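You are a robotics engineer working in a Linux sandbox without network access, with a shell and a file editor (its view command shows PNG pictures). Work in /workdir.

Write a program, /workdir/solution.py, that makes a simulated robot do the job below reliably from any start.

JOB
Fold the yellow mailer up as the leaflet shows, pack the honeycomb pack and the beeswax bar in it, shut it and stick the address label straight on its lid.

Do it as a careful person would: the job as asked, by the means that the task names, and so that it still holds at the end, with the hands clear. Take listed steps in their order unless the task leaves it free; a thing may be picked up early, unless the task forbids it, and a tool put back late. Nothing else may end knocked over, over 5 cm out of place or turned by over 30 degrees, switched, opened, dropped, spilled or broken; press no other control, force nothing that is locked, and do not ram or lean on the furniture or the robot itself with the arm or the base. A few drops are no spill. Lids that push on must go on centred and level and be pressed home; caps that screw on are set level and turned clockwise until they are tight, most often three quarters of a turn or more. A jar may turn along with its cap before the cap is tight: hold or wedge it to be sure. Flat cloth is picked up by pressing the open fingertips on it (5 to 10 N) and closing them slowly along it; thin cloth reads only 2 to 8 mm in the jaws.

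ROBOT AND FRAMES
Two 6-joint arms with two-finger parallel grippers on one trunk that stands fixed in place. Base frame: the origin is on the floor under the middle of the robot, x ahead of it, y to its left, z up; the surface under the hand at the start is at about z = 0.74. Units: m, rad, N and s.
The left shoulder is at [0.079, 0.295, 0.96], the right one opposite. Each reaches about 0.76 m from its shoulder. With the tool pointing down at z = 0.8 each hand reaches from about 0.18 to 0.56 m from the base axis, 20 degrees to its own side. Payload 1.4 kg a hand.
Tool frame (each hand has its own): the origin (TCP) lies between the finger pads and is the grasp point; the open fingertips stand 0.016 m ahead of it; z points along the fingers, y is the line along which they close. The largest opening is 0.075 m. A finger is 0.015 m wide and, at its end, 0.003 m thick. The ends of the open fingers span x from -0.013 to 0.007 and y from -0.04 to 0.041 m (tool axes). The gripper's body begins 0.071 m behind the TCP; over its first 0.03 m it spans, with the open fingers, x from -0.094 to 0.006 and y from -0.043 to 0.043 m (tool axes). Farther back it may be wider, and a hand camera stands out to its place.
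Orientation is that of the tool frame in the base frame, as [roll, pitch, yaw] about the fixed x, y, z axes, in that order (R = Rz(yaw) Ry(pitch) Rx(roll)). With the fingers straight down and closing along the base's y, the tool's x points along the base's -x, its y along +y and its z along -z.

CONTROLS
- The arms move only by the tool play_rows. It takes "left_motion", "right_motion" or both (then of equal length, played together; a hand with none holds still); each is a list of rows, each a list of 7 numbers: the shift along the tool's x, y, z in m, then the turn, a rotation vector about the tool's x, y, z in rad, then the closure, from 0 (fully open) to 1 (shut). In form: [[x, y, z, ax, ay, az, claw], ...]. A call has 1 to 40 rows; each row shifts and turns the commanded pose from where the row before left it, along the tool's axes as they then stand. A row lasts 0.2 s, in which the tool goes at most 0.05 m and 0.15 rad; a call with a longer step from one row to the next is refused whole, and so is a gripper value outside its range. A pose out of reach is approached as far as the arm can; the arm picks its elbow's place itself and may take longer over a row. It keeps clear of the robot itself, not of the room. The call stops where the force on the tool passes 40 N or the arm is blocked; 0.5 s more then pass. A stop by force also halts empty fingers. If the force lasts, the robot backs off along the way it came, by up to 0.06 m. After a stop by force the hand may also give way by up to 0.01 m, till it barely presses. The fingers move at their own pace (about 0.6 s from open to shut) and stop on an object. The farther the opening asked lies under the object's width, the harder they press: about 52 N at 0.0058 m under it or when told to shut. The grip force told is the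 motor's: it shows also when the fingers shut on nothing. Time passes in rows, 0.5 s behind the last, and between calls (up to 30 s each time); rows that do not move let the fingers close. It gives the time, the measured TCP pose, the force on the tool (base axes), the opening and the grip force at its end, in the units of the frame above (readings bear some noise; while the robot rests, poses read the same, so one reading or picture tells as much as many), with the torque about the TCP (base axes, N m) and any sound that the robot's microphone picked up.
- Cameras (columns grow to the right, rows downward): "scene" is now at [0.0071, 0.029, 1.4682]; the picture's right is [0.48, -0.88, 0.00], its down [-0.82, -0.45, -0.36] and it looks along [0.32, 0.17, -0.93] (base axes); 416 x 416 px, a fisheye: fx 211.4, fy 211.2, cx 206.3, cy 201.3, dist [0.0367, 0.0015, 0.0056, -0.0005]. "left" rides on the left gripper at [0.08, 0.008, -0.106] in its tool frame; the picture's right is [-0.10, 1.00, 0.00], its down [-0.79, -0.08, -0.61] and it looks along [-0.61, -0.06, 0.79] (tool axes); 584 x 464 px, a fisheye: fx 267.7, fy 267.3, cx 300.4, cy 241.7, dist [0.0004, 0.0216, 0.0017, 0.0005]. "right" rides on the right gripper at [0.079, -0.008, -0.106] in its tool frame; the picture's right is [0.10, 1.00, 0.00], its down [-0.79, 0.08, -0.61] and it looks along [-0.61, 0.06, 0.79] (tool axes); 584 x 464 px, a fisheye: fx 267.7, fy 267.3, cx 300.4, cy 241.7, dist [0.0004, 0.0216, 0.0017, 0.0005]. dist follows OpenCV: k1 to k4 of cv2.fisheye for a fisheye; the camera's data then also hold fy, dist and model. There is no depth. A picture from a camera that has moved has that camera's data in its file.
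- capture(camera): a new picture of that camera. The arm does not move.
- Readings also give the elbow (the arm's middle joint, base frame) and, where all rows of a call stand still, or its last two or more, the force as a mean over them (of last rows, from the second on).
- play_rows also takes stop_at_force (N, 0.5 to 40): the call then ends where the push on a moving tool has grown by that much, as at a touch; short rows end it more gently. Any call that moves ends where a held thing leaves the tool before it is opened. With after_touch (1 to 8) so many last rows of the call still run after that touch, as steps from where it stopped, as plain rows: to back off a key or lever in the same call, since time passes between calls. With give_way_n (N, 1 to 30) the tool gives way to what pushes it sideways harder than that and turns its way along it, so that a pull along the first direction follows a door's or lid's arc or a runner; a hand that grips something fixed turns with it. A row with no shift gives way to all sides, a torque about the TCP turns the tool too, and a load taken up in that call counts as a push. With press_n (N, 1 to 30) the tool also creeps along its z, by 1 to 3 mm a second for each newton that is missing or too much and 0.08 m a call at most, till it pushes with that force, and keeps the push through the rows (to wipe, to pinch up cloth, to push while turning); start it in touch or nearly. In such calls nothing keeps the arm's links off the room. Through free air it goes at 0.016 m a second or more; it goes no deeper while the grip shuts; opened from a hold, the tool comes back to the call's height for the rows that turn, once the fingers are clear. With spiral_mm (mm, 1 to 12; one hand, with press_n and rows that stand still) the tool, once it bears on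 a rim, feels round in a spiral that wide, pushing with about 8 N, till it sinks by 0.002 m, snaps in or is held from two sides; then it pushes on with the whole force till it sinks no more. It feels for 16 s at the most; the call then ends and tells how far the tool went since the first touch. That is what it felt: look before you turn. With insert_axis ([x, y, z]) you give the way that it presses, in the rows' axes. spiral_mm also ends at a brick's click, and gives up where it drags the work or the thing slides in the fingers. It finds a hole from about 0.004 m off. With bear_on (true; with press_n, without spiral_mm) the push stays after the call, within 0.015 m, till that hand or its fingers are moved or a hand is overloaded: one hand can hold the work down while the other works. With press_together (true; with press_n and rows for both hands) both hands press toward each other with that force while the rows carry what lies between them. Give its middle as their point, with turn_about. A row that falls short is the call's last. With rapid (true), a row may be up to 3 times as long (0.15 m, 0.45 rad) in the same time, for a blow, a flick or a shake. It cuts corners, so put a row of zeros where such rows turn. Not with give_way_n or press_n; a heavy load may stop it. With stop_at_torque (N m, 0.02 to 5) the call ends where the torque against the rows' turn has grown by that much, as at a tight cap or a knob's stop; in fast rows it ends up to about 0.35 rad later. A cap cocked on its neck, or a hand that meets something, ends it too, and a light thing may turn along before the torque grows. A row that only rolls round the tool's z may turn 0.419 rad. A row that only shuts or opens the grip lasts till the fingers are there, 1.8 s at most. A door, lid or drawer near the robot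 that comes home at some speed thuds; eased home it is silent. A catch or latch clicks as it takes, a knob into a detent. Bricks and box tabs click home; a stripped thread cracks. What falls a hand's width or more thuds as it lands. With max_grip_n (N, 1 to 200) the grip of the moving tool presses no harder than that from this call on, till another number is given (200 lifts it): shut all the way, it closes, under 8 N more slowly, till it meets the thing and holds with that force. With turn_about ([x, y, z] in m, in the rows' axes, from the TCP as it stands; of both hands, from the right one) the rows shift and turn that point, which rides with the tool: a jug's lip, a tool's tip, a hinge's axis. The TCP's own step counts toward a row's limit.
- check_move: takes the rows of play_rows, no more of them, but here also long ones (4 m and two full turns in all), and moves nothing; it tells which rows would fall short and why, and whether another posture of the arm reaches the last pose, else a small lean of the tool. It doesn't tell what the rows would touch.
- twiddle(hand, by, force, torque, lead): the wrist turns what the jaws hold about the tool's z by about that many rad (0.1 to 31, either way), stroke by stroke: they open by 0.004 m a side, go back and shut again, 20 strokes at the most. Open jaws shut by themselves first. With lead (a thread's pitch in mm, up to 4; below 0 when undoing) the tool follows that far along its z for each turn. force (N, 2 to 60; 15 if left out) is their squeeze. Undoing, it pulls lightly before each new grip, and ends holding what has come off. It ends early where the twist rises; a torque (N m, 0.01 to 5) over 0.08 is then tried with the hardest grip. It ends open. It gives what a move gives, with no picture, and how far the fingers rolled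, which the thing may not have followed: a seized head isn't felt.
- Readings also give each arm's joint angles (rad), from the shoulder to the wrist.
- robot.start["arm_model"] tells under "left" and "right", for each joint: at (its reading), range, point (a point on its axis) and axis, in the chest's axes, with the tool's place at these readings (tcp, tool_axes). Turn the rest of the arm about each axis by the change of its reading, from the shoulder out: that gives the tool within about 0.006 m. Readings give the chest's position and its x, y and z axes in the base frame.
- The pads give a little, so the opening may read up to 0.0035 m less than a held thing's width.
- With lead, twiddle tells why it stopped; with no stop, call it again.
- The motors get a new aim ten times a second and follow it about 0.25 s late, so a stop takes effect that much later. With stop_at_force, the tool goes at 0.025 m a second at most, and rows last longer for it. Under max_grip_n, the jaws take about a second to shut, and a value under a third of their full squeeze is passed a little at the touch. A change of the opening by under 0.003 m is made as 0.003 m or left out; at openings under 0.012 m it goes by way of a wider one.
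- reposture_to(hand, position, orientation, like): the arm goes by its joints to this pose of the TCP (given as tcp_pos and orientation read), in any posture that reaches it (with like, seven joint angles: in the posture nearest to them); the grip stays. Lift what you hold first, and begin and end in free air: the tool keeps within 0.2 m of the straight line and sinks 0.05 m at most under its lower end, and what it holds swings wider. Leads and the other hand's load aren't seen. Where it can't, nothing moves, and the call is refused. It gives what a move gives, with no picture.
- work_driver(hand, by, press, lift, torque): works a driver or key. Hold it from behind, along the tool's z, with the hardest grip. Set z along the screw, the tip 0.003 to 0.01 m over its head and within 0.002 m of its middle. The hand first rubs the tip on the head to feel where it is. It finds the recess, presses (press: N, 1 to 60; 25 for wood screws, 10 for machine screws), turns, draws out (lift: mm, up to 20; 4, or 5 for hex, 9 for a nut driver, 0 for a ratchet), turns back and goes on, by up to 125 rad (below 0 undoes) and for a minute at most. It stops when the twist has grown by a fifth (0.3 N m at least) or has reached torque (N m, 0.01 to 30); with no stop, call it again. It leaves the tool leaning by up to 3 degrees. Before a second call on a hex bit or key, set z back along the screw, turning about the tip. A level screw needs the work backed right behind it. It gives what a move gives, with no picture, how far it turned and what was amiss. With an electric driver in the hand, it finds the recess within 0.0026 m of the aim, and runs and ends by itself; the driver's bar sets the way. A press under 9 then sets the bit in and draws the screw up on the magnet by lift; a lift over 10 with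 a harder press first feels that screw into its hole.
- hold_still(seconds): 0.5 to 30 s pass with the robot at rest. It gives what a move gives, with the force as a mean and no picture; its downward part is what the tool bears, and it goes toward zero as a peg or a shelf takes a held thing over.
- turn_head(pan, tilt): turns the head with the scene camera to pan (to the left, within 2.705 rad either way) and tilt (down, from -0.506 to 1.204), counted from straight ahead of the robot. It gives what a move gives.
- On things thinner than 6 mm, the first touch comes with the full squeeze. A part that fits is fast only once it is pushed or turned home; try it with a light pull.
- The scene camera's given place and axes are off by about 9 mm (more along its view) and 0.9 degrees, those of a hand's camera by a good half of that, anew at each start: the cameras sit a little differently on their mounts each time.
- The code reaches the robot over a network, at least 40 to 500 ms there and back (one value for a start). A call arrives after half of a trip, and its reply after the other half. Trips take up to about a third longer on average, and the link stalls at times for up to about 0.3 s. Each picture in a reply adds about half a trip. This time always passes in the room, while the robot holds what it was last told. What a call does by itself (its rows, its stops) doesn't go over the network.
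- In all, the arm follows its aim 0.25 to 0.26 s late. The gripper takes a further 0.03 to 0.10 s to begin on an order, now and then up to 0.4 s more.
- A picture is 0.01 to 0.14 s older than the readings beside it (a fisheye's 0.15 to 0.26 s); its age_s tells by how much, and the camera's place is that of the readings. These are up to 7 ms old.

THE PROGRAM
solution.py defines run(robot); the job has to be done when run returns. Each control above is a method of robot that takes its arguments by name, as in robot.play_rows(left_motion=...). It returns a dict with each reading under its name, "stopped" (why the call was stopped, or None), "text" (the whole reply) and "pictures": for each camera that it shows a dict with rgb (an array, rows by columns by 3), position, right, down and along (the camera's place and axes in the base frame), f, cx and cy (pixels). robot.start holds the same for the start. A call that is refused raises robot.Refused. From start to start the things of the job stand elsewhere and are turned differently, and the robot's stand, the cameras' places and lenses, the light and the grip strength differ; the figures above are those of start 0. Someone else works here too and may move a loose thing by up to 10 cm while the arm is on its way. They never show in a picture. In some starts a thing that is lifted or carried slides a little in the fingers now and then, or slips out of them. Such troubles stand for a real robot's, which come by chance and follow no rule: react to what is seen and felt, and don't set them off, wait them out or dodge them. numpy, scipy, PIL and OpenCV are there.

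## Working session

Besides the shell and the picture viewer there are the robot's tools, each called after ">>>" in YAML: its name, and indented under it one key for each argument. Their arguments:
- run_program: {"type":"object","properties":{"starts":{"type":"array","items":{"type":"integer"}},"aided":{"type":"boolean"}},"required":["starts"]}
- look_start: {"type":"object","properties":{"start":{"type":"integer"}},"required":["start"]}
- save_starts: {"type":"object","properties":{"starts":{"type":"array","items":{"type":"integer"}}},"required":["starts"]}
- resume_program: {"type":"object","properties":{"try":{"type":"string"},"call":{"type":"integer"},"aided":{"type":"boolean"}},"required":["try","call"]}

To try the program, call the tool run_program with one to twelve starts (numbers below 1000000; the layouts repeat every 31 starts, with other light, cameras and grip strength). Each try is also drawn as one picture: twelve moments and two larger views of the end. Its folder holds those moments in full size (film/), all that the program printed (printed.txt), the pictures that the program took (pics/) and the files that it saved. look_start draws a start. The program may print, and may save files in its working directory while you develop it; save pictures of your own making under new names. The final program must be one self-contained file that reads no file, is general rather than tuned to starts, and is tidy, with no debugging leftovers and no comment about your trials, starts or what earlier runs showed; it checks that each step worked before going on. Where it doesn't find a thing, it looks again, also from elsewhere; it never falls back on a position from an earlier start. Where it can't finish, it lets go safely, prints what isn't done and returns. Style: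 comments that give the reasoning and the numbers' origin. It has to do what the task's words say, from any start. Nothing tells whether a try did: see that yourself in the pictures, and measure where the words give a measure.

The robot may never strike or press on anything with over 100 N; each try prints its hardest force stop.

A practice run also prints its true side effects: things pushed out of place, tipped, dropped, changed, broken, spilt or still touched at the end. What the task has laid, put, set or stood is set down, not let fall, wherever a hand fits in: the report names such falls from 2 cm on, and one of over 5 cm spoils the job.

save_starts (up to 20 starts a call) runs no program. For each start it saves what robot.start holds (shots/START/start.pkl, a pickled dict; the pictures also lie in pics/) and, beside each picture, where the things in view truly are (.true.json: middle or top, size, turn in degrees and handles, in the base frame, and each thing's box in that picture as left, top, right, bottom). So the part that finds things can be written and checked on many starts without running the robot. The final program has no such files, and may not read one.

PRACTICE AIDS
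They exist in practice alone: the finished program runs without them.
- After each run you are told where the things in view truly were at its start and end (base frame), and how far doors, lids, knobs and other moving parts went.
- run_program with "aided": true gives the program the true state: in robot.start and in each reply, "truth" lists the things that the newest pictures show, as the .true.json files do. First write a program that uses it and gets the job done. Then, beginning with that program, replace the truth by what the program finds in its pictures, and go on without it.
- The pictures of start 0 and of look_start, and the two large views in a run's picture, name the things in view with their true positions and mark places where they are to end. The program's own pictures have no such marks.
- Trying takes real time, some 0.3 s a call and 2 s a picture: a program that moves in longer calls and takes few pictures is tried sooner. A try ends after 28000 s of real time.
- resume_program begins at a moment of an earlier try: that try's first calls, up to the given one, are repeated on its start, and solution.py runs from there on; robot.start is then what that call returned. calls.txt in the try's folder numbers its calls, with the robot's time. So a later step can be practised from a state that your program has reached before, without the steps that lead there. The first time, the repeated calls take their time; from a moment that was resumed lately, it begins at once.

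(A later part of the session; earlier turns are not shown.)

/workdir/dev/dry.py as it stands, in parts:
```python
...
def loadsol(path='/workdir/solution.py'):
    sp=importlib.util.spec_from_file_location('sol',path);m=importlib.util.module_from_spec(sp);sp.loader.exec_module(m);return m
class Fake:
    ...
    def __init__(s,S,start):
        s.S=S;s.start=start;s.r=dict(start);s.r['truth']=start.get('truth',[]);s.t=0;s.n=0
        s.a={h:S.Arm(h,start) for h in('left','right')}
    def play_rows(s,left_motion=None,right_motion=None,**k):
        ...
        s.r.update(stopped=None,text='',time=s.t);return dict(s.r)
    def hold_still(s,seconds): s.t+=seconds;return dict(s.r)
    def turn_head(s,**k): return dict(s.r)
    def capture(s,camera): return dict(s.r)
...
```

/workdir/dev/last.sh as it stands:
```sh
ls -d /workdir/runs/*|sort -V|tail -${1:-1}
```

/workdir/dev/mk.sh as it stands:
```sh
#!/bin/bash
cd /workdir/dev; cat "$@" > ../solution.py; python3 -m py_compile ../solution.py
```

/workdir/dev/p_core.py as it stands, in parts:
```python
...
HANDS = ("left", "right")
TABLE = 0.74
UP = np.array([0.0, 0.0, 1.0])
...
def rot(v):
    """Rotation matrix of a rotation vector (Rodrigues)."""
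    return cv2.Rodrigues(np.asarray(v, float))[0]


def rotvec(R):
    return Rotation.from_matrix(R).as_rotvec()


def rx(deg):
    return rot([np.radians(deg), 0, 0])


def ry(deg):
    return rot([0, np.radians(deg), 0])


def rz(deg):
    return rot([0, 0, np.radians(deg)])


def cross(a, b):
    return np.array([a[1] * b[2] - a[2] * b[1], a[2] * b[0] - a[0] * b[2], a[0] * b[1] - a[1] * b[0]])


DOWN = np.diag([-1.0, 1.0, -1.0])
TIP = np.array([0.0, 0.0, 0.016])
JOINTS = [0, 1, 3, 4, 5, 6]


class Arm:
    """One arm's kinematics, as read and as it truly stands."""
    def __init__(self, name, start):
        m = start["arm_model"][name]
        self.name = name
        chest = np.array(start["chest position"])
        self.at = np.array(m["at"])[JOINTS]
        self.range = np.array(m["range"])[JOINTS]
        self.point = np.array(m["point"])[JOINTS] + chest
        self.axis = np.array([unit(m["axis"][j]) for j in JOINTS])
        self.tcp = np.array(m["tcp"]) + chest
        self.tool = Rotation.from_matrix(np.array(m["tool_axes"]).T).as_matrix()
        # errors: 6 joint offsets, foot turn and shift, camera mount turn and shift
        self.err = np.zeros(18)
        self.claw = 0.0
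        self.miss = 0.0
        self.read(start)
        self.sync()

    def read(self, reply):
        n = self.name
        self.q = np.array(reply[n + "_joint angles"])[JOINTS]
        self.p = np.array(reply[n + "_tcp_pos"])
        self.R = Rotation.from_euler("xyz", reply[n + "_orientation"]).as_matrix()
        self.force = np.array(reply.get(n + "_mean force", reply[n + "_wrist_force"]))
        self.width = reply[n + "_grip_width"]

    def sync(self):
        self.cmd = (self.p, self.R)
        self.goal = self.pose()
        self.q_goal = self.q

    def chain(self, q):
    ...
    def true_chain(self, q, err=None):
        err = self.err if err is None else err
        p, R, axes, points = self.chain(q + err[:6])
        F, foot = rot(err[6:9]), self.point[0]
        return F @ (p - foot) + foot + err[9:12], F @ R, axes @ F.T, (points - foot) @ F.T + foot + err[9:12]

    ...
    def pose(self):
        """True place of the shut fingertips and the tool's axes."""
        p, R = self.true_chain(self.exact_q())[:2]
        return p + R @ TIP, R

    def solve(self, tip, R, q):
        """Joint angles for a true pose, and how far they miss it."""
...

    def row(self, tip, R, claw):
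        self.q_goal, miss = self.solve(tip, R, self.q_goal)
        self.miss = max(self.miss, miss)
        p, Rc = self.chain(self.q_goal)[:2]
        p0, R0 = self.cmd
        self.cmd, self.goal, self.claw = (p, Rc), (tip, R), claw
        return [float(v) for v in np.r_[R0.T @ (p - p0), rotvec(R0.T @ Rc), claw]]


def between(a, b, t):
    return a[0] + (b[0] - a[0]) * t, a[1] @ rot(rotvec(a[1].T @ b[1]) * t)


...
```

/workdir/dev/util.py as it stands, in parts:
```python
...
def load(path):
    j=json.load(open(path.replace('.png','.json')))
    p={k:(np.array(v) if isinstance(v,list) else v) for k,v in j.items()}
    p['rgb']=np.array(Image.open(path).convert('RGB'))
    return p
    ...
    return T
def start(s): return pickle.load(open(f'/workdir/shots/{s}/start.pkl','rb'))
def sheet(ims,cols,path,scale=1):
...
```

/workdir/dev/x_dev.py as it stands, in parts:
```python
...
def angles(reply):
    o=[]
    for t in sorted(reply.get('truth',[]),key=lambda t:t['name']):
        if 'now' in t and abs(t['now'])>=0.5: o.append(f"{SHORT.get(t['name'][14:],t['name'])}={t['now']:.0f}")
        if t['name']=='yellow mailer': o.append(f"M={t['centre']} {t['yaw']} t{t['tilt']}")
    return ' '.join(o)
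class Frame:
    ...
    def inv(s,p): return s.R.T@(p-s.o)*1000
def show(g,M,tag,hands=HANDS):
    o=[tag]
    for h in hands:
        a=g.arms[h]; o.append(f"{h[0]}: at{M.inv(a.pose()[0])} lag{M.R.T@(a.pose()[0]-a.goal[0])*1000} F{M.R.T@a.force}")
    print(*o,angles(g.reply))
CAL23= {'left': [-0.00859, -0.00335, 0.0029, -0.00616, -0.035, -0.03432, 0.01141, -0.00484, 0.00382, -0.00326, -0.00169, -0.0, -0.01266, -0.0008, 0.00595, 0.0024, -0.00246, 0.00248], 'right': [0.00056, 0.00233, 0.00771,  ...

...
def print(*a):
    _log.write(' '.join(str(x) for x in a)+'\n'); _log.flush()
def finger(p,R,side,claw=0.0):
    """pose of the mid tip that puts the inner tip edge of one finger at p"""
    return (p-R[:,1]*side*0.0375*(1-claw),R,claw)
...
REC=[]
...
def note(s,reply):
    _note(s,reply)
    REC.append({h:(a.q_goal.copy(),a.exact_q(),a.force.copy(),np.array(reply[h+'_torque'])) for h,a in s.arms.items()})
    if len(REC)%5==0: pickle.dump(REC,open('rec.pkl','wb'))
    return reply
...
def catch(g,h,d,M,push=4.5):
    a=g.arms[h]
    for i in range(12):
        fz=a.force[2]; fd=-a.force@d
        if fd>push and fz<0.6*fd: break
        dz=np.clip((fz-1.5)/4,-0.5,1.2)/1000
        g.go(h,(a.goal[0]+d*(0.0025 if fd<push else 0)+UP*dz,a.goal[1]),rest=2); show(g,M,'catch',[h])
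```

```bash
cd /workdir/dev; python3 - <<'E'
import pickle,numpy as np
o=[[pickle.load(open(f'/workdir/shots/{s}/start.pkl','rb'))[h+'_orientation'] for h in('left','right')] for s in range(31)]
o=np.array(o).reshape(-1,3); o[:,[0,2]]=(o[:,[0,2]]%(2*np.pi))-np.pi
print(np.abs(o).max(0),o.std(0))
s=open('p_core.py').read()
i=s.index('    def row(self, tip')
s=s[:i]+'''    def row(self, aim):
        """The row that takes the commanded pose to an aim."""
        self.q_goal, miss = self.solve(aim.tip(), aim.R, self.q_goal)
        self.miss = max(self.miss, miss)
        axes, points = self.true_chain(self.q_goal)[2:]
        p, R = self.chain(self.q_goal + np.cross(axes, aim.p - points) @ aim.push / STIFFNESS)[:2]
        p0, R0 = self.cmd
        self.cmd, self.aim = (p, R), aim
        return [float(v) for v in np.r_[R0.T @ (p - p0), rotvec(R0.T @ R), aim.claw]]

    def where(self):
        """True place of the tool point that the last aim was about."""
        tip, R = self.pose()
        return tip + R @ (self.aim.at - TIP)


class Aim:
    """Where a point of the tool (at) is to be, the tool's axes, the closure and the force it is to exert."""

    def __init__(self, p, R, claw, at=TIP, push=(0, 0, 0)):
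        self.p, self.R, self.claw = np.asarray(p, float), R, float(claw)
        self.at, self.push = np.asarray(at, float), np.asarray(push, float)

    def tip(self):
        return self.p + self.R @ (TIP - self.at)

    def but(self, shift=0.0, **changes):
        values = dict(p=self.p + shift, R=self.R, claw=self.claw, at=self.at, push=self.push)
        return Aim(**{**values, **changes})

    def toward(self, other, t):
        p = self.p + self.R @ (other.at - self.at)
        R = self.R @ rot(rotvec(self.R.T @ other.R) * t)
        return Aim(p + (other.p - p) * t, R, other.claw, other.at, self.push + (other.push - self.push) * t)


class Rig:
    def __init__(self, robot):
        self.robot = robot
        self.reply = robot.start
        self.arms = {h: Arm(h, robot.start) for h in HANDS}

    def note(self, reply):
        self.reply = reply
        for arm in self.arms.values():
            arm.read(reply)
        return reply

    def anchor(self, hand):
        """Rows are relative; an absolute order to stay put tells what the commanded pose is."""
        arm = self.arms[hand]
        p, R = arm.p, arm.R
        self.note(self.robot.reposture_to(hand=hand, position=p.tolist(), orientation=Rotation.from_matrix(R).as_euler("xyz").tolist(),
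                                          like=list(self.reply[hand + "_joint angles"])))
        arm.sync()
        arm.cmd = (p, R)

    def move(self, paths, step=0.035, turn=0.12, rest=0, **options):
        """paths: {hand: [Aim, ...]}, equally long; straight lines between."""
        arms = [self.arms[h] for h in paths]
        rows = {h: [] for h in paths}
        for goals in zip(*paths.values()):
            starts = [a.aim for a in arms]
            n = 1
            for s, g in zip(starts, goals):
                n = max(n, np.linalg.norm(g.tip() - s.tip()) / step, np.linalg.norm(rotvec(s.R.T @ g.R)) / turn)
            n = int(np.ceil(n - 1e-6))
            for a, s, g in zip(arms, starts, goals):
                rows[a.name] += [a.row(s.toward(g, (i + 1) / n)) for i in range(n)]
        for a in arms:
            if a.miss > 0.002:
                print("out of reach", a.name, np.round(a.aim.p * 1000), round(a.miss, 4), np.degrees(a.q_goal))
            a.miss = 0.0
            rows[a.name] += [[0.0] * 6 + [a.aim.claw]] * rest
        for i in range(0, len(rows[arms[0].name]), 40):
            reply = self.note(self.robot.play_rows(**{h + "_motion": r[i:i + 40] for h, r in rows.items()}, **options))
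            if "out of reach" in reply["text"]:
                print([l for l in reply["text"].split("\\n") if "out of reach" in l])
            if reply["stopped"]:
                print("stopped:", reply["stopped"])
                for a in arms:
                    a.sync()
                return False
        return True

    def go(self, hand, *path, **options):
        return self.move({hand: path}, **options)
'''
s=s.replace("        self.goal = self.pose()\n","        self.aim = Aim(*self.pose(), self.aim.claw if self.aim else 0.0)\n").replace("        self.claw = 0.0\n","        self.aim = None\n")
s=s.replace("JOINTS = [0, 1, 3, 4, 5, 6]\n","JOINTS = [0, 1, 3, 4, 5, 6]\nSTIFFNESS = np.array([200, 260, 250, 55, 28, 11.0])\n")
open('p_core.py','w').write(s)
s=open('x_dev.py').read()
i=s.index('def show');j=s.index('CAL23=')
s=s[:i]+'''def show(g,M,tag,hands=HANDS):
    o=[tag]
    for h in hands:
        a=g.arms[h]; o.append(f"{h[0]}: at{M.inv(a.where())} lag{M.R.T@(a.where()-a.aim.p)*1000} F{M.R.T@a.force}")
    print(*o,angles(g.reply))
'''+s[j:]
i=s.index('def finger');j=s.index('REC=[]')
s=s[:i]+'''def finger(side,claw=0.0): return TIP+[0,side*0.0375*(1-claw),0]
def touch(g,h,f=4.0):
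    a=g.arms[h]
    for i in range(30):
        if a.force[2]>=f: break
        d=min(1.0 if f<8 or a.force[2]<3.5 else 4,max(0.4,(f-a.force[2])/3))/1000
        g.go(h,a.aim.but(-UP*d),rest=2)
def setup(robot):
    g=Rig(robot)
    for h in HANDS: g.arms[h].err=np.array(CAL23[h]); g.anchor(h)
    return g
'''+s[j:]
s=s.replace("(a.goal[0]+d*(0.0025 if fd<push else 0)+UP*dz,a.goal[1])","a.aim.but(d*(0.0025 if fd<push else 0)+UP*dz)")
s=s.replace("(a.q_goal.copy(),","(a.cmd,")
open('x_dev.py','w').write(s)
s=open('dry.py').read()
s=s.replace("    def hold_still","    def reposture_to(s,**k): return dict(s.r)\n    def hold_still")
open('dry.py','w').write(s)
E
cat > e.py <<'E'
def run(robot):
    t0=time.time()
    g=setup(robot); print(g.reply['text'][-600:])
    M=Frame(0.359,-0.012,-89.3)
    robot.turn_head(pan=0,tilt=1.2)
    RR=rz(60)@ry(-20)@DOWN
    Y=-84; at=finger(1)
    g.move({'left':[Aim(M.p(-153,Y,40),DOWN,0,at)],'right':[Aim(M.p(70,-85,40),RR,1)]})
    robot.capture(camera='scene')
    g.go('right',Aim(M.p(70,-85,6),RR,1),rest=2); touch(g,'right',18)
    L=g.arms['left']
    R=rx(-15)@DOWN
    def arc(a,r,off=0,N=0):
        a=np.radians(a); return Aim(M.p(-94.7-r*np.cos(a)-off*np.sin(a),Y,1.3+r*np.sin(a)-off*np.cos(a)),R,0,at,M.R@[N*np.cos(a),0,-N*np.sin(a)])
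    g.go('left',Aim(M.p(-152,Y,20),R,0,at),Aim(M.p(-152,Y,2),R,0,at),rest=2)
    touch(g,'left',4.0); show(g,M,'touch',['left'])
    catch(g,'left',M.R[:,0],M)
    e=M.inv(L.where()); r=-94.7-e[0]; print('r',r)
    g.go('left',L.aim.but(p=L.where(),push=M.R[:,0]*8),rest=2); show(g,M,'push',['left'])
    for a in (15,30,45,60):
        g.go('left',*[arc(b,r,0,8) for b in(a-10,a-5,a)],step=0.01); show(g,M,f'a{a}',['left'])
    robot.capture(camera='left')
    g.go('left',arc(60,66),arc(10,66),step=0.01,rest=2); show(g,M,'free',['left'])
    for top in (90,120,150):
        g.go('left',arc(8,66),arc(10,40),*[arc(a,40,1.5) for a in range(20,top+1,10)],step=0.01,rest=2); show(g,M,f'top{top}',['left'])
        if top>100: robot.capture(camera='left')
        g.go('left',*[arc(a,42,1.5) for a in range(top-10,20,-10)],arc(25,66),step=0.02); show(g,M,f'free',['left'])
        if 'LFe' not in angles(g.reply): break
    g.note(robot.hold_still(seconds=15)); show(g,M,f'later',['left'])
    print(time.time()-t0)
E
./mk.sh p_core.py x_dev.py e.py; python3 dry.py 23
```

```text
[0.01059265 0.009      0.00759265] [0.00604002 0.00319571 0.00469702]
time 67.99999999999997 calls 33
```

>>> run_program:
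  starts: [23]
  aided: true

```text
start 23: the program ran to its end; ended at 75 s after 36 calls; force stops 0; side effects: hp mailer front is still touched; picture: runs/013_start23/film.png
truly, at the start (base frame, m): yellow mailer middle [0.359, -0.012, 0.741], turned -89.0 degrees; honeycomb pack middle [0.346, 0.441, 0.753], turned -119.0 degrees; yellow mailer inside top [0.363, -0.011, 0.743], turned -89.0 degrees; beeswax bar middle [0.333, 0.31, 0.75], turned 158.0 degrees; address label middle [0.385, -0.329, 0.815], turned -125.0 degrees; yellow mailer right outer wall middle [0.36, -0.139, 0.741], turned to -0.0 degrees (shut 90.0, open 0.0); yellow mailer right front ear middle [0.274, -0.133, 0.741], turned to -0.0 degrees (shut 90.0, open 0.0); yellow mailer right wall top middle [0.361, -0.171, 0.741], turned to 0.0 degrees (shut 90.0, open 0.0); yellow mailer front wall middle [0.271, -0.012, 0.741], turned to 0.0 degrees (shut 90.0, open 0.0); yellow mailer right inner wall middle [0.361, -0.203, 0.741], turned to 0.0 degrees (shut 90.0, open 0.0); yellow mailer right back ear middle [0.447, -0.132, 0.741], turned to 0.0 degrees (shut 90.0, open 0.0); yellow mailer back wall middle [0.447, -0.011, 0.741], turned to -0.0 degrees (shut 90.0, open 0.0); yellow mailer left inner wall middle [0.357, 0.18, 0.741], turned to 0.0 degrees (shut 90.0, open 0.0); yellow mailer left front ear middle [0.271, 0.109, 0.741], turned to -0.0 degrees (shut 90.0, open 0.0); yellow mailer left outer wall middle [0.358, 0.116, 0.741], turned to -0.0 degrees (shut 90.0, open 0.0); yellow mailer right lid wing middle [0.536, -0.118, 0.741], turned to 0.0 degrees (shut 90.0, open 0.0)
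truly, at the end (base frame, m): yellow mailer middle [0.359, -0.011, 0.742], turned -89.0 degrees; honeycomb pack middle [0.346, 0.441, 0.753], turned -119.0 degrees; yellow mailer inside top [0.363, -0.011, 0.743], turned -89.0 degrees; beeswax bar middle [0.333, 0.31, 0.75], turned 158.0 degrees; yellow mailer right front ear middle [0.274, -0.133, 0.742], turned to 0.1 degrees (shut 90.0, open 0.0); yellow mailer left front ear middle [0.271, 0.109, 0.743], turned to 3.0 degrees (shut 90.0, open 0.0); yellow mailer front wall middle [0.272, -0.012, 0.741], turned to 0.0 degrees (shut 90.0, open 0.0); yellow mailer left outer wall middle [0.358, 0.116, 0.742], turned to -0.0 degrees (shut 90.0, open 0.0); yellow mailer right outer wall middle [0.361, -0.139, 0.742], turned to 0.0 degrees (shut 90.0, open 0.0); yellow mailer left wall top middle [0.357, 0.149, 0.742], turned to -0.0 degrees (shut 90.0, open 0.0); yellow mailer left inner wall middle [0.357, 0.18, 0.742], turned to 0.0 degrees (shut 90.0, open 0.0); yellow mailer right wall top middle [0.361, -0.171, 0.742], turned to -0.0 degrees (shut 90.0, open 0.0); yellow mailer right inner wall middle [0.362, -0.203, 0.742], turned to -0.0 degrees (shut 90.0, open 0.0); yellow mailer left back ear middle [0.445, 0.111, 0.742], turned to -0.0 degrees (shut 90.0, open 0.0); yellow mailer right back ear middle [0.447, -0.131, 0.742], turned to -0.0 degrees (shut 90.0, open 0.0); yellow mailer back wall middle [0.447, -0.01, 0.742], turned to -0.0 degrees (shut 90.0, open 0.0)
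truly, parts that move: yellow mailer right outer wall turns from 90 (shut) to 0 (open) degrees: -0 at the start, -0 to -0 on the way, 0 at the end; yellow mailer right front ear turns from 90 (shut) to 0 (open) degrees: -0 at the start, -0 to 0.1 on the way, 0.1 at the end; yellow mailer right wall top turns from 90 (shut) to 0 (open) degrees: 0 at the start, 0 to 0 on the way, -0 at the end; yellow mailer front wall turns from 90 (shut) to 0 (open) degrees: 0 at the start, 0 to 0 on the way, 0 at the end; yellow mailer right inner wall turns from 90 (shut) to 0 (open) degrees: 0 at the start, 0 to 0 on the way, -0 at the end; yellow mailer right back ear turns from 90 (shut) to 0 (open) degrees: 0 at the start, 0 to 0 on the way, -0 at the end; yellow mailer back wall turns from 90 (shut) to 0 (open) degrees: -0 at the start, -0 to -0 on the way, -0 at the end; yellow mailer left inner wall turns from 90 (shut) to 0 (open) degrees: 0 at the start, 0 to 0 on the way, 0 at the end
```

```bash
cd /workdir; cat $(dev/last.sh)/log.txt | sed 's/M=.*t0//' | head -50
```

```text
-0.02]
left_grip_width: 0.075
left_finger_force: 0.2
left_joint angles: [0.202, 0.141, 0.0, 1.482, 1.518, 1.564, 0.199]
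left_elbow: [0.1161, 0.2881, 1.221]
right_tcp_pos: [0.3212, -0.0921, 0.9561]
right_orientation: [3.133, 0.001, -3.138]
right_wrist_force: [-1.1, 0.8, -0.5]
right_torque: [-0.02, -0.03, 0.02]
right_grip_width: 0.075
right_finger_force: 0.0
right_joint angles: [0.595, 0.37, 0.0, 1.478, 1.286, 1.564, 0.592]
right_elbow: [0.156, -0.2348, 1.2061]
chest position: [0.0001, -0.0001, 0.9599]
chest axes: [[1.0, 0.0, 0.0], [0.0, 1.0, 0.0], [0.0, 0.0, 1.0]]
head pan, tilt: [0.129, 1.201]
touch l: at[-153.1  -84.6    0.4] lag[-1.1 -0.6  1.3] F[-1.2 -1.4  4.3] 
catch l: at[-151.3  -84.7    0.5] lag[-1.8 -0.7  0.7] F[-2.5 -2.2  2. ] 
catch l: at[-150.1  -85.     0.3] lag[-3.1 -1.   0.4] F[-2.5 -1.8  1.8] 
catch l: at[-149.2  -85.2    0.3] lag[-4.7 -1.2  0.3] F[-3.2 -1.7  2.4] 
catch l: at[-148.6  -85.4    0.2] lag[-6.6 -1.4 -0. ] F[-4.9 -0.9  4.8] 
catch l: at[-147.6  -85.1    0.6] lag[-5.6 -1.1 -0.5] F[-3.5 -2.3  1.5] 
catch l: at[-147.3  -85.1    0.6] lag[-7.8 -1.1 -0.5] F[-4.5 -2.2  1.2] 
r 52.587060455105515
push l: at[-147.   -84.9    1.6] lag[0.3 0.1 1. ] F[-1.6  2.4 -1.6]  LFe=1
a15 l: at[-145.5  -85.2   14.1] lag[ 0.  -1.2 -0.8] F[-3.1 -0.5 -1.3]  LFe=14
a30 l: at[-133.3  -83.8   26.8] lag[ 6.9  0.2 -0.8] F[-1.2  0.8 -2.3]  LFe=3
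a45 l: at[-124.8  -83.5   37.3] lag[ 7.   0.5 -1.2] F[-0.7  0.5 -1.9]  LFe=3
a60 l: at[-117.   -85.5   44.3] lag[ 4.  -1.5 -2.6] F[-0.8  0.3 -2.3]  LFe=3
free l: at[-159.6  -84.    13.6] lag[0.1 0.  0.8] F[ 0.4 -0.2  1.6]  LFe=3
top90 l: at[-95.7 -83.6  41.5] lag[0.5 0.4 0.2] F[-2.4 -2.2  0.4]  LFe=3
free l: at[-154.2  -83.4   28. ] lag[ 0.3  0.6 -1.2] F[ 1.9  1.2 -1.7]  LFe=3
top120 l: at[-75.7 -84.1  37.9] lag[ 0.3 -0.1  1.2] F[-2.6 -2.2  0.6]  LFe=3
free l: at[-155.   -83.5   27.9] lag[-0.5  0.5 -1.3] F[ 2.3  3.  -3. ]  LFe=3
top150 l: at[-70.1 -87.2  26.3] lag[-9.3 -3.2  3.7] F[-15.1   1.9  11.8]  LFe=3
free l: at[-154.8  -83.6   27.7] lag[-0.3  0.4 -1.5] F[ 1.6  1.9 -1.7]  LFe=3
later l: at[-155.   -83.8   27.8] lag[-0.5  0.2 -1.4] F[ 1.1  1.4 -1.3]  LFe=3
89.14786291122437
```

```bash
cd /workdir/dev; cat > kfit2.py <<'E'
import pickle,numpy as np,sys
from dry import loadsol
S=loadsol()
st=pickle.load(open('/workdir/shots/23/start.pkl','rb'))
np.set_printoptions(precision=2,suppress=True,linewidth=170)
for i,r in enumerate(pickle.load(open(sys.argv[1],'rb'))[2:26]):
    h='right' if i<7 else 'left'
    a=S.Arm(h,st);cmd,q,F,Tq=r[h]
    qg,_=a.solve(cmd[0]+cmd[1]@S.TIP,cmd[1],q)
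    p,R,ax,pt=a.chain(q)
    print(h[0],np.round((q-qg)*1000,1),np.cross(ax,p-pt)@F+ax@Tq,F,(p-cmd[0])*1000)
J=np.cross(ax,p+R@S.TIP-pt);print(J.T@np.diag(1/S.STIFFNESS)@J*1000)
E
python3 kfit2.py $(./last.sh)/rec.pkl
```

```text
r [-1.6 -3.   0.3  7.4  2.8  7.7] [-0.08 -0.08 -0.89 -0.59  0.08  0.03] [ 2.   2.1 -1.2] [-0.61 -1.49  0.42]
r [ 0.1 -2.9  0.1  2.6  1.7  5. ] [ 0.04 -0.36 -0.15  0.02 -0.04  0.  ] [-0.26 -0.12  1.53] [-0.11 -0.14  0.66]
r [ 2.  -3.2  1.8  3.8  3.9  6.6] [-0.08 -0.56 -0.36 -0.03  0.01  0.04] [ 0.1  -0.08  2.22] [-1.   -0.66  0.35]
r [ 0.5 -4.5 -0.7 10.   2.5  6.8] [-0.12 -0.9  -0.15  0.22  0.01  0.08] [-0.81 -1.12  4.48] [-0.9  -0.87  0.96]
r [ -0.8 -15.2  -3.3  26.3   2.7   5.4] [-0.14 -5.21 -1.39  0.66  0.02  0.05] [-4.33 -5.11 23.63] [-0.99 -1.63  3.69]
r [ -0.5 -15.   -3.5  26.4   2.8   5.6] [-0.04 -5.18 -1.34  0.7  -0.03  0.08] [-4.61 -4.89 23.64] [-0.99 -1.53  3.69]
r [ -0.5 -15.   -3.5  26.4   2.8   5.6] [-0.03 -5.05 -1.31  0.66 -0.07  0.07] [-4.5  -4.79 22.96] [-0.99 -1.53  3.69]
l [ 0.5 -2.  -2.1  6.1  8.6  5.7] [ 0.16 -0.35 -0.27 -0.   -0.14  0.08] [-0.11 -0.79  1.34] [0.54 0.86 0.46]
l [ 1.7 -3.3 -0.6  7.7  7.4  5.1] [ 0.06 -0.57  0.28  0.48 -0.12  0.01] [-1.53  1.    3.64] [-0.45  0.87  0.65]
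l [ 1.6 -4.6 -0.9  9.3  7.4  5. ] [ 0.05 -0.73  0.2   0.5  -0.05 -0.04] [-1.46  1.15  4.28] [-0.45  0.88  1.05]
l [-0.5 -3.1  0.8  7.   5.9 -0.1] [-0.08  0.1   1.1   0.76  0.02 -0.11] [-2.28  2.51  1.96] [-0.58  1.59  0.44]
l [-0.8 -1.1 -1.2 13.1  9.3 -5. ] [-0.15  0.15  1.02  0.74  0.09 -0.11] [-1.8   2.48  1.76] [-1.02  2.81  0.  ]
l [-2.5 -3.4  2.6 12.6 12.3 -9.3] [-0.3  -0.    1.03  0.78  0.15 -0.13] [-1.78  3.14  2.4 ] [-1.36  4.33 -0.18]
l [ -1.4  -2.9   2.9  16.6  21.3 -12.4] [-0.79 -0.57  0.8   0.88  0.42 -0.24] [-0.96  4.9   4.76] [-1.7   6.04 -0.82]
l [-0.   0.9 -0.6 16.1 20.2 -9.9] [-0.29  0.35  1.43  0.92  0.17 -0.13] [-2.35  3.46  1.51] [-1.31  5.03 -1.24]
l [ -3.    1.2  -1.2  21.9  25.1 -12.6] [-0.49  0.48  1.64  0.99  0.33 -0.21] [-2.27  4.48  1.21] [-1.24  7.05 -1.46]
l [ -2.8   1.1   3.8  26.4  54.3 -20. ] [-0.81  0.21 -0.24 -0.26  0.68 -0.11] [ 2.37  1.65 -1.55] [-1.4  12.66 -4.31]
l [ -6.2   4.5   6.1  20.2  42.3 -16.4] [-0.61  0.68  1.03  0.43  0.56 -0.13] [-0.5  3.1 -1.3] [-1.84 11.75 -4.9 ]
l [ 0.   3.   4.4 -1.9 17.5 -3.2] [-0.38  0.59  0.36 -0.04  0.45 -0.15] [ 0.8  1.2 -2.3] [ 0.03  3.37 -2.73]
l [-2.6  5.8 -2.3 -1.3  1.3 -2.8] [-0.23  0.46  0.27 -0.08  0.28 -0.1 ] [ 0.5  0.7 -1.9] [ 0.94  0.66 -1.33]
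l [-2.9  2.6  3.9 -5.1 -8.2 -6. ] [-0.24  0.64  0.47 -0.    0.21 -0.06] [ 0.3  0.8 -2.3] [-0.75  0.3  -1.05]
l [ 1.4 -1.3 -3.1  5.6  4.   7.5] [ 0.13 -0.41 -0.25  0.01 -0.13  0.03] [-0.23 -0.42  1.56] [ 0.29 -0.22  0.72]
l [-2.3 -0.1 -0.2 -1.9 -7.9 -9.2] [ 0.07  0.38  1.19  0.74 -0.03 -0.14] [-2.18  2.39  0.36] [ 0.16 -0.36  0.44]
l [  3.1   1.    3.9 -10.4   6.    4.6] [ 0.16  0.07 -0.58 -0.52 -0.05  0.08] [ 1.2 -1.9 -1.7] [ 0.51 -0.38 -1.28]
[[ 2.01 -0.18  0.2 ]
 [-0.18  1.67 -0.58]
 [ 0.2  -0.58  0.52]]
```

```bash
cd /workdir/dev; cat > e.py <<'E'
def run(robot):
    g=setup(robot)
    M=Frame(0.359,-0.012,-89.3)
    for RL,RR,x in ((rz(-40)@ry(-10)@DOWN,rz(-30)@ry(-10)@DOWN,0.28),(rz(-30)@ry(-35)@DOWN,rz(0)@ry(-35)@DOWN,0.52)):
        P={'left':np.array([x,0.24,TABLE]),'right':np.array([x,-0.24 if x<.3 else -0.2,TABLE])};Rs={'left':RL,'right':RR}
        g.move({h:[Aim(P[h]+[0,0,0.12],Rs[h],1),Aim(P[h]+[0,0,0.008],Rs[h],1)] for h in HANDS})
        for h in HANDS: touch(g,h,5)
        A={h:g.arms[h].aim.but(p=g.arms[h].where()) for h in HANDS}
        for f in ((0,0,-8),(0,0,-16),(10,0,-16),(20,0,-16),(-10,0,-16),(-20,0,-16),(0,0,-16),(0,8,-16),(0,16,-16),(0,-8,-16),(0,-16,-16),(0,0,-16),(0,0,-5)):
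            g.move({h:[A[h].but(push=np.array(f)*[0.6,1,1])] for h in HANDS},rest=2)
            show(g,Frame(0,0,0),str(f))
        g.move({h:[Aim(P[h]+[0,0,0.12],Rs[h],1)] for h in HANDS})
    pickle.dump(REC,open('rec.pkl','wb'))
E
python3 - <<'E'
s=open('p_core.py').read()
s=s.replace("np.linalg.norm(rotvec(s.R.T @ g.R)) / turn)","np.linalg.norm(rotvec(s.R.T @ g.R)) / turn,\n                        np.linalg.norm(g.push - s.push) / 4)")
open('p_core.py','w').write(s)
E
./mk.sh p_core.py x_dev.py e.py; python3 dry.py 23
```

```text
time 84.39999999999996 calls 51
```

>>> run_program:
  starts: [23]

```text
start 23: the program ran to its end; ended at 142 s after 98 calls; force stops 0; side effects: none; picture: runs/014_start23/film.png
truly, at the start (base frame, m): yellow mailer middle [0.359, -0.012, 0.741], turned -89.0 degrees; honeycomb pack middle [0.346, 0.441, 0.753], turned -119.0 degrees; yellow mailer inside top [0.363, -0.011, 0.743], turned -89.0 degrees; beeswax bar middle [0.333, 0.31, 0.75], turned 158.0 degrees; address label middle [0.385, -0.329, 0.815], turned -125.0 degrees; yellow mailer right outer wall middle [0.36, -0.139, 0.741], turned to -0.0 degrees (shut 90.0, open 0.0); yellow mailer right front ear middle [0.274, -0.133, 0.741], turned to -0.0 degrees (shut 90.0, open 0.0); yellow mailer right wall top middle [0.361, -0.171, 0.741], turned to 0.0 degrees (shut 90.0, open 0.0); yellow mailer front wall middle [0.271, -0.012, 0.741], turned to 0.0 degrees (shut 90.0, open 0.0); yellow mailer right inner wall middle [0.361, -0.203, 0.741], turned to 0.0 degrees (shut 90.0, open 0.0); yellow mailer right back ear middle [0.447, -0.132, 0.741], turned to 0.0 degrees (shut 90.0, open 0.0); yellow mailer back wall middle [0.447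, -0.011, 0.741], turned to -0.0 degrees (shut 90.0, open 0.0); yellow mailer left inner wall middle [0.357, 0.18, 0.741], turned to 0.0 degrees (shut 90.0, open 0.0); yellow mailer left front ear middle [0.271, 0.109, 0.741], turned to -0.0 degrees (shut 90.0, open 0.0); yellow mailer left outer wall middle [0.358, 0.116, 0.741], turned to -0.0 degrees (shut 90.0, open 0.0); yellow mailer right lid wing middle [0.536, -0.118, 0.741], turned to 0.0 degrees (shut 90.0, open 0.0)
truly, at the end (base frame, m): yellow mailer middle [0.359, -0.012, 0.741], turned -89.0 degrees; honeycomb pack middle [0.346, 0.441, 0.753], turned -119.0 degrees; yellow mailer inside top [0.363, -0.011, 0.743], turned -89.0 degrees; beeswax bar middle [0.333, 0.31, 0.75], turned 158.0 degrees; address label middle [0.385, -0.329, 0.815], turned -125.0 degrees; yellow mailer right lid wing middle [0.536, -0.118, 0.741], turned to 0.0 degrees (shut 90.0, open 0.0); yellow mailer right back ear middle [0.447, -0.132, 0.741], turned to 0.0 degrees (shut 90.0, open 0.0); yellow mailer left lid wing middle [0.534, 0.099, 0.741], turned to 0.0 degrees (shut 90.0, open 0.0); yellow mailer left back ear middle [0.445, 0.11, 0.741], turned to 0.0 degrees (shut 90.0, open 0.0); label feeder middle [0.421, -0.353, 0.777], turned -125.0 degrees; mailer leaflet middle [0.674, 0.401, 0.873], turned -82.0 degrees; yellow mailer left inner wall middle [0.357, 0.18, 0.741], turned to 0.0 degrees (shut 90.0, open 0.0); yellow mailer right inner wall middle [0.361, -0.203, 0.741], turned to 0.0 degrees (shut 90.0, open 0.0); yellow mailer right wall top middle [0.361, -0.171, 0.741], turned to 0.0 degrees (shut 90.0, open 0.0); yellow mailer left wall top middle [0.358, 0.148, 0.741], turned to 0.0 degrees (shut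 90.0, open 0.0); yellow mailer right outer wall middle [0.36, -0.139, 0.741], turned to -0.0 degrees (shut 90.0, open 0.0)
truly, parts that move: yellow mailer right outer wall turns from 90 (shut) to 0 (open) degrees: -0 at the start, -0 to -0 on the way, -0 at the end; yellow mailer right front ear turns from 90 (shut) to 0 (open) degrees: -0 at the start, -0 to -0 on the way, -0 at the end; yellow mailer right wall top turns from 90 (shut) to 0 (open) degrees: 0 at the start, 0 to 0 on the way, 0 at the end; yellow mailer front wall turns from 90 (shut) to 0 (open) degrees: 0 at the start, 0 to 0 on the way, 0 at the end; yellow mailer right inner wall turns from 90 (shut) to 0 (open) degrees: 0 at the start, 0 to 0 on the way, 0 at the end; yellow mailer right back ear turns from 90 (shut) to 0 (open) degrees: 0 at the start, 0 to 0 on the way, 0 at the end; yellow mailer back wall turns from 90 (shut) to 0 (open) degrees: -0 at the start, -0 to -0 on the way, -0 at the end; yellow mailer left inner wall turns from 90 (shut) to 0 (open) degrees: 0 at the start, 0 to 0 on the way, 0 at the end
```

```bash
cd /workdir/dev; cut -c1-150 $(./last.sh)/log.txt | sed 's/at\[[^]]*\]//g'| head -14;  cat > kfit.py <<'E'
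import pickle,numpy as np,sys
from dry import loadsol
S=loadsol()
st=pickle.load(open('/workdir/shots/23/start.pkl','rb'))
np.set_printoptions(precision=2,suppress=True,linewidth=150)
T=[];D=[];V=[];last={}
for f in sys.argv[1:]:
  for r in pickle.load(open(f,'rb')):
    for h in S.HANDS:
        a=S.Arm(h,st);cmd,q,F,Tq=r[h]
        qg,_=a.solve(cmd[0]+cmd[1]@S.TIP,cmd[1],q)
        p,R,ax,pt=a.chain(q)
        T.append(np.cross(ax,p-pt)@F+ax@Tq);D.append(q-qg);V.append(np.tanh((q-last.get(h,q))/0.001));last[h]=q
T=np.array(T);D=np.array(D);V=np.array(V)
for j in range(6):
    A=np.c_[D[:,j],V[:,j],np.ones(len(D))];x=np.linalg.lstsq(A,T[:,j],rcond=None)[0]
    print(j,x,'tau range',T[:,j].min().round(2),T[:,j].max().round(2),'resid',(T[:,j]-A@x).std().round(3))
E
python3 kfit.py $(./last.sh)/rec.pkl
```

```text
(0, 0, -8) l:  lag[-0.8  0.4 -0.2] F[ 1.4 -0.3 12.6] r:  lag[-0.1 -0.3 -0. ] F[2.1 0.4 6.6] 
(0, 0, -16) l:  lag[-1.1  1.2 -0.7] F[ 0.7 -1.3 23.3] r:  lag[ 0.  -0.3 -0. ] F[ 1.8 -0.   6.4] 
(10, 0, -16) l:  lag[0.1 0.7 0.2] F[-0.9 -0.5 12.7] r:  lag[11.2  0.4  1.1] F[-0.2 -0.  -1.3] 
(20, 0, -16) l:  lag[17.6 -0.9  2. ] F[-1.5 -0.   0.3] r:  lag[24.3  1.9  3.6] F[-0.3  0.  -1.8] 
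["right hand out of reach, approached as far as the arm can: row 4 (row 4: the arm would meet the robot's body; short by 0.006 m and 0.017 rad)"]
(-10, 0, -16) l:  lag[ 9.8 -0.3 -0.9] F[ 3.4  0.1 16.4] r:  lag[ 5.1 -0.2  0.1] F[ 0.5 -0.7  8.4] 
["right hand out of reach, approached as far as the arm can: row 1 (row 1: the arm would meet the robot's body; short by 0.007 m and 0.017 rad)"]
(-20, 0, -16) l:  lag[ 8.5 -0.6 -1.5] F[ 3.7  0.9 19.6] r:  lag[ 5.2 -0.3  0.3] F[2.3 0.7 6.2] 
(0, 0, -16) l:  lag[14.5 -1.3  0.4] F[-0.7 -0.1  5.9] r:  lag[24.9  1.2  4.1] F[-0.2 -0.3 -2.1] 
(0, 8, -16) l:  lag[14.9  1.4  0.2] F[ 0.1 -5.3 12.4] r:  lag[29.6 13.6  6.4] F[-0.  -0.2 -0.1] 
(0, 16, -16) l:  lag[14.3  2.4  0. ] F[ 0.4 -9.7 12.9] r:  lag[30.5 25.4  8.4] F[ 0.1 -0.8 -0.9] 
(0, -8, -16) l:  lag[14.5 -2.9  0.6] F[3.  4.4 4.8] r:  lag[ 25.5 -10.    4.2] F[-0.5  0.3  0.5] 
(0, -16, -16) l:  lag[  9.4 -24.2   1.5] F[-1.2  0.8  0.5] r:  lag[ 21.9 -23.3   2.6] F[0.  0.9 0.1] 
(0, 0, -16) l:  lag[  9.8 -16.6   0.2] F[-1.7 -5.3  7.9] r:  lag[26.2  0.5  4.4] F[-0.9 -0.8 -0.2] 
0 [ 3.75 -0.24  0.03] tau range -1.72 3.39 resid 0.403
1 [-7.88 -0.03 -1.03] tau range -6.33 0.73 resid 1.155
2 [-4.11 -0.38 -0.19] tau range -4.25 1.15 resid 0.79
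3 [9.22 0.05 0.29] tau range -1.02 0.69 resid 0.252
4 [ 9.15 -0.01 -0.1 ] tau range -1.46 0.85 resid 0.128
5 [ 2.24 -0.05  0.01] tau range -0.3 0.39 resid 0.058
```

```bash
cd /workdir/dev; grep -c reach $(./last.sh)/log.txt; cat > kfit2.py <<'E'
import pickle,numpy as np,sys
from dry import loadsol
S=loadsol()
st=pickle.load(open('/workdir/shots/23/start.pkl','rb'))
np.set_printoptions(precision=2,suppress=True,linewidth=170)
last=None
for i,r in enumerate(pickle.load(open(sys.argv[1],'rb'))):
    h='left'
    a=S.Arm(h,st);cmd,q,F,Tq=r[h]
    if last is not None and np.allclose(last,cmd[0]): continue
    last=cmd[0]
    if np.linalg.norm(F)<4.5: continue
    qg,_=a.solve(cmd[0]+cmd[1]@S.TIP,cmd[1],q)
    p,R,ax,pt=a.chain(q)
    print(np.round((q-qg)*1000),np.cross(ax,p-pt)@F+ax@Tq,F.round(1),np.round((p-cmd[0])*1000,1))
E
python3 kfit2.py $(./last.sh)/rec.pkl
```

```text
2
[ 1. -5.  3.  4.  1. -2.] [-0.1  -0.66  0.27  0.5   0.12 -0.01] [-1.9  1.   5.1] [-1.4  0.4  0.6]
[-0. -6. -3.  1.  2. -1.] [-0.   -2.81 -2.24 -0.24  0.11 -0.03] [ 1.4 -0.4 12.6] [ 2.6 -0.3  1.7]
[ -3. -14.  -3.  -6.   4.  -0.] [ 0.26 -4.9  -3.45 -0.11  0.05  0.  ] [ 0.7 -1.3 23.3] [ 5.5 -0.3  3. ]
[ 3. -7. -1. 32. -3. 14.] [ 0.12 -2.42 -1.3   0.26 -0.02  0.08] [-0.9 -0.5 12.7] [-6.4  0.1  1.6]
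[ -2. -16. -13. -77.  23. -32.] [-0.15 -4.18 -3.78 -0.91  0.34 -0.19] [ 3.4  0.1 16.4] [28.8 -2.8  4.5]
[  -1.  -18.  -25. -101.   34.  -40.] [-0.32 -4.9  -4.25 -0.95  0.42 -0.24] [ 3.7  0.9 19.6] [40.8 -4.3  5.1]
[  0. -10. -12. -51.  15. -15.] [ 0.02 -1.21 -0.62  0.05  0.    0.05] [-0.6 -0.1  5.9] [20.3 -2.9  3.8]
[  1. -12. -15. -62. -34.   2.] [ 1.19 -3.01 -2.48 -0.47 -0.74  0.2 ] [ 0.1 -5.3 12.4] [ 21.8 -12.3   3.7]
[  4. -16. -14. -76. -88.  21.] [ 2.13 -3.37 -3.17 -0.8  -1.46  0.39] [ 0.4 -9.7 12.9] [ 22.7 -23.4   3.1]
[ -6.  -8. -10. -38.  59. -44.] [-1.13 -1.33 -1.38 -0.38  0.85 -0.3 ] [3.  4.4 4.8] [19.2  7.8  3.4]
[  6.  -8. -14. -49. -59.  11.] [ 1.3  -1.68 -1.06 -0.01 -0.97  0.27] [-1.7 -5.3  7.9] [ 15.9 -17.    3.4]
[  7. -21. -19.  -5.   1. -12.] [ 0.13 -0.82  0.87  0.66 -0.13  0.02] [-5.   0.4  4. ] [13.1 -3.6 14.8]
[  8. -22. -21.  -1.   2. -12.] [ 0.01 -0.9   0.75  0.61 -0.04  0.01] [-4.7  0.6  4.1] [13.1 -3.7 15.2]
[  8. -23. -21.   0.   2. -12.] [ 0.19 -1.21  0.54  0.54 -0.13  0.03] [-4.6  0.2  4.8] [13.  -3.8 15.5]
[  8. -24. -21.   1.   2. -12.] [-0.11 -1.03  0.64  0.56 -0.04  0.02] [-4.6  0.8  4.3] [13.  -3.8 15.9]
[  8. -24. -20.   1.   2. -11.] [-0.01 -1.96  0.24  0.47 -0.12  0.07] [-5.2  0.7  6.7] [12.9 -4.  16. ]
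[  7. -28. -18. -27.  -2.  -6.] [-0.23 -3.34 -1.36 -0.22 -0.07 -0.02] [-2.3  0.9  8.5] [19.1 -5.  19.3]
[  4. -30. -26. -64.   6. -20.] [-0.61 -5.03 -3.03 -1.02  0.08 -0.09] [ 0.1  1.3 11.2] [32.  -2.7 24.4]
[  3. -34. -33. -89.  13. -29.] [-1.4  -6.33 -3.   -0.78  0.14 -0.15] [-2.8  3.6 15.3] [42.4 -1.9 28.8]
[  6. -24. -26. -26.   4.  -6.] [-0.15 -1.41  0.28  0.46 -0.08  0.05] [-4.1  0.9  4.9] [21.5 -3.9 19.5]
[ 11. -25. -22. -35. -54.   8.] [ 1.56 -2.53 -1.74 -0.61 -0.73  0.18] [ 0.6 -3.4  5.4] [ 20.7 -15.8  20.5]
[  18.  -26.  -21.  -40. -103.   27.] [ 3.39 -3.43 -2.28 -0.79 -1.35  0.33] [ 0.4 -7.3  7.4] [ 20.8 -27.8  21.2]
[ -0. -25. -23. -22.  35. -30.] [-1.72 -2.16 -0.85 -0.1   0.49 -0.16] [-1.2  4.   5.6] [21.1  5.1 17.7]
[ 11. -22. -23. -21. -82.  14.] [ 2.35 -2.08 -1.24 -0.37 -1.02  0.27] [-0.4 -5.   4.7] [ 15.4 -20.5  19.3]
```

```bash
cd /workdir/dev
sed -i 's/STIFFNESS = np.array(\[200, 260, 250, 55, 28, 11.0\])/STIFFNESS = np.array([250, 300, 250, 12, 12, 9.0])/; s/np.linalg.norm(g.push - s.push) \/ 4)/np.linalg.norm(g.push - s.push) \/ 3)/' p_core.py
cat > e.py <<'E'
def run(robot):
    t0=time.time()
    g=setup(robot)
    M=Frame(0.359,-0.012,-89.3)
    robot.turn_head(pan=0,tilt=1.2)
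    RR=rz(10)@ry(-15)@rx(15)@DOWN
    Y=-84; at=finger(1)
    g.move({'left':[Aim(M.p(-153,Y,40),DOWN,0,at)],'right':[Aim(M.p(85,-75,40),RR,1)]})
    robot.capture(camera='scene')
    g.go('right',Aim(M.p(85,-75,5),RR,1),rest=2); touch(g,'right',22); show(g,M,'hold',['right'])
    L=g.arms['left']
    def arc(a,r,off=0,N=0):
        a=np.radians(a); return Aim(M.p(-94.7-r*np.cos(a)-off*np.sin(a),Y,1.0+r*np.sin(a)-off*np.cos(a)),R,0,at,M.R@[N*np.cos(a),0,-N*np.sin(a)])
    for roll,N in ((10,7),(25,7),(3,7)):
        R=rx(-roll)@DOWN
        g.go('left',Aim(M.p(-152,Y,20),R,0,at),Aim(M.p(-152,Y,1.5),R,0,at),rest=2)
        touch(g,'left',4.0); show(g,M,'touch',['left'])
        catch(g,'left',M.R[:,0],M,4.0)
        e=M.inv(L.where()); r=-94.7-e[0]; print('r',r)
        g.go('left',L.aim.but(p=L.where(),push=M.R[:,0]*N),rest=2); show(g,M,'push',['left'])
        for a in (15,30,45,60):
            g.go('left',*[arc(b,r,0,N) for b in(a-10,a-5,a)],step=0.01); show(g,M,f'a{a}',['left'])
            if a<=30: robot.capture(camera='left')
            ok=[t['now'] for t in g.reply['truth'] if 'left front ear' in t['name']][0]>a-10
            if not ok: break
        g.go('left',arc(a,60),arc(10,66),step=0.01,rest=2); show(g,M,'free',['left'])
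        if ok: break
    if ok:
      for top in (90,120,150):
        g.go('left',arc(8,66),arc(10,42),*[arc(a,42,1.5) for a in range(20,top+1,10)],step=0.01,rest=2); show(g,M,f'top{top}',['left'])
        if top>100: robot.capture(camera='left')
        g.go('left',*[arc(a,44,1.5) for a in range(top-10,20,-10)],arc(25,66),step=0.02); show(g,M,f'free',['left'])
      g.note(robot.hold_still(seconds=15)); show(g,M,f'later',['left'])
    print(time.time()-t0)
E
sed -i "s/; show(g,M,'catch',\[h\])//" x_dev.py
sed -i "s/s.r\['truth'\]=start.get('truth',\[\])/s.r['truth']=[dict(name='yellow mailer left front ear',now=99)]/" dry.py
./mk.sh p_core.py x_dev.py e.py; python3 dry.py 23
```

```text
time 81.19999999999997 calls 35
```

>>> run_program:
  starts: [23]
  aided: true

```text
start 23: the program ran to its end; ended at 131 s after 97 calls; force stops 0; side effects: none; picture: runs/015_start23/film.png
truly, at the start (base frame, m): yellow mailer middle [0.359, -0.012, 0.741], turned -89.0 degrees; honeycomb pack middle [0.346, 0.441, 0.753], turned -119.0 degrees; yellow mailer inside top [0.363, -0.011, 0.743], turned -89.0 degrees; beeswax bar middle [0.333, 0.31, 0.75], turned 158.0 degrees; address label middle [0.385, -0.329, 0.815], turned -125.0 degrees; yellow mailer right outer wall middle [0.36, -0.139, 0.741], turned to -0.0 degrees (shut 90.0, open 0.0); yellow mailer right front ear middle [0.274, -0.133, 0.741], turned to -0.0 degrees (shut 90.0, open 0.0); yellow mailer right wall top middle [0.361, -0.171, 0.741], turned to 0.0 degrees (shut 90.0, open 0.0); yellow mailer front wall middle [0.271, -0.012, 0.741], turned to 0.0 degrees (shut 90.0, open 0.0); yellow mailer right inner wall middle [0.361, -0.203, 0.741], turned to 0.0 degrees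 (shut 90.0, open 0.0); yellow mailer right back ear middle [0.447, -0.132, 0.741], turned to 0.0 degrees (shut 90.0, open 0.0); yellow mailer back wall middle [0.447, -0.011, 0.741], turned to -0.0 degrees (shut 90.0, open 0.0); yellow mailer left inner wall middle [0.357, 0.18, 0.741], turned to 0.0 degrees (shut 90.0, open 0.0); yellow mailer left front ear middle [0.271, 0.109, 0.741], turned to -0.0 degrees (shut 90.0, open 0.0); yellow mailer left outer wall middle [0.358, 0.116, 0.741], turned to -0.0 degrees (shut 90.0, open 0.0); yellow mailer right lid wing middle [0.536, -0.118, 0.741], turned to 0.0 degrees (shut 90.0, open 0.0)
truly, at the end (base frame, m): yellow mailer middle [0.378, -0.056, 0.742], turned -82.0 degrees; honeycomb pack middle [0.346, 0.441, 0.753], turned -119.0 degrees; yellow mailer inside top [0.382, -0.055, 0.743], turned -82.0 degrees; beeswax bar middle [0.333, 0.31, 0.75], turned 158.0 degrees; address label middle [0.385, -0.329, 0.815], turned -125.0 degrees; yellow mailer front wall middle [0.291, -0.067, 0.742], turned to 0.0 degrees (shut 90.0, open 0.0); yellow mailer left front ear middle [0.275, 0.053, 0.742], turned to 0.0 degrees (shut 90.0, open 0.0); yellow mailer left inner wall middle [0.352, 0.134, 0.742], turned to 0.0 degrees (shut 90.0, open 0.0); yellow mailer left wall top middle [0.356, 0.103, 0.742], turned to 0.0 degrees (shut 90.0, open 0.0); yellow mailer right front ear middle [0.308, -0.187, 0.742], turned to 0.0 degrees (shut 90.0, open 0.0); yellow mailer left outer wall middle [0.36, 0.071, 0.742], turned to -0.0 degrees (shut 90.0, open 0.0); yellow mailer right outer wall middle [0.395, -0.182, 0.742], turned to 0.0 degrees (shut 90.0, open 0.0); yellow mailer right wall top middle [0.399, -0.214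, 0.742], turned to 0.0 degrees (shut 90.0, open 0.0); yellow mailer left back ear middle [0.447, 0.076, 0.742], turned to 0.0 degrees (shut 90.0, open 0.0); yellow mailer right inner wall middle [0.403, -0.246, 0.742], turned to -0.0 degrees (shut 90.0, open 0.0); yellow mailer back wall middle [0.465, -0.044, 0.742], turned to -0.0 degrees (shut 90.0, open 0.0)
truly, parts that move: yellow mailer right outer wall turns from 90 (shut) to 0 (open) degrees: -0 at the start, -0 to -0 on the way, 0 at the end; yellow mailer right front ear turns from 90 (shut) to 0 (open) degrees: -0 at the start, -0 to -0 on the way, 0 at the end; yellow mailer right wall top turns from 90 (shut) to 0 (open) degrees: 0 at the start, 0 to 0 on the way, 0 at the end; yellow mailer front wall turns from 90 (shut) to 0 (open) degrees: 0 at the start, 0 to 0.1 on the way, 0 at the end; yellow mailer right inner wall turns from 90 (shut) to 0 (open) degrees: 0 at the start, 0 to 0 on the way, -0 at the end; yellow mailer right back ear turns from 90 (shut) to 0 (open) degrees: 0 at the start, 0 to 0 on the way, 0 at the end; yellow mailer back wall turns from 90 (shut) to 0 (open) degrees: -0 at the start, -0 to -0 on the way, -0 at the end; yellow mailer left inner wall turns from 90 (shut) to 0 (open) degrees: 0 at the start, 0 to 0 on the way, 0 at the end
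```

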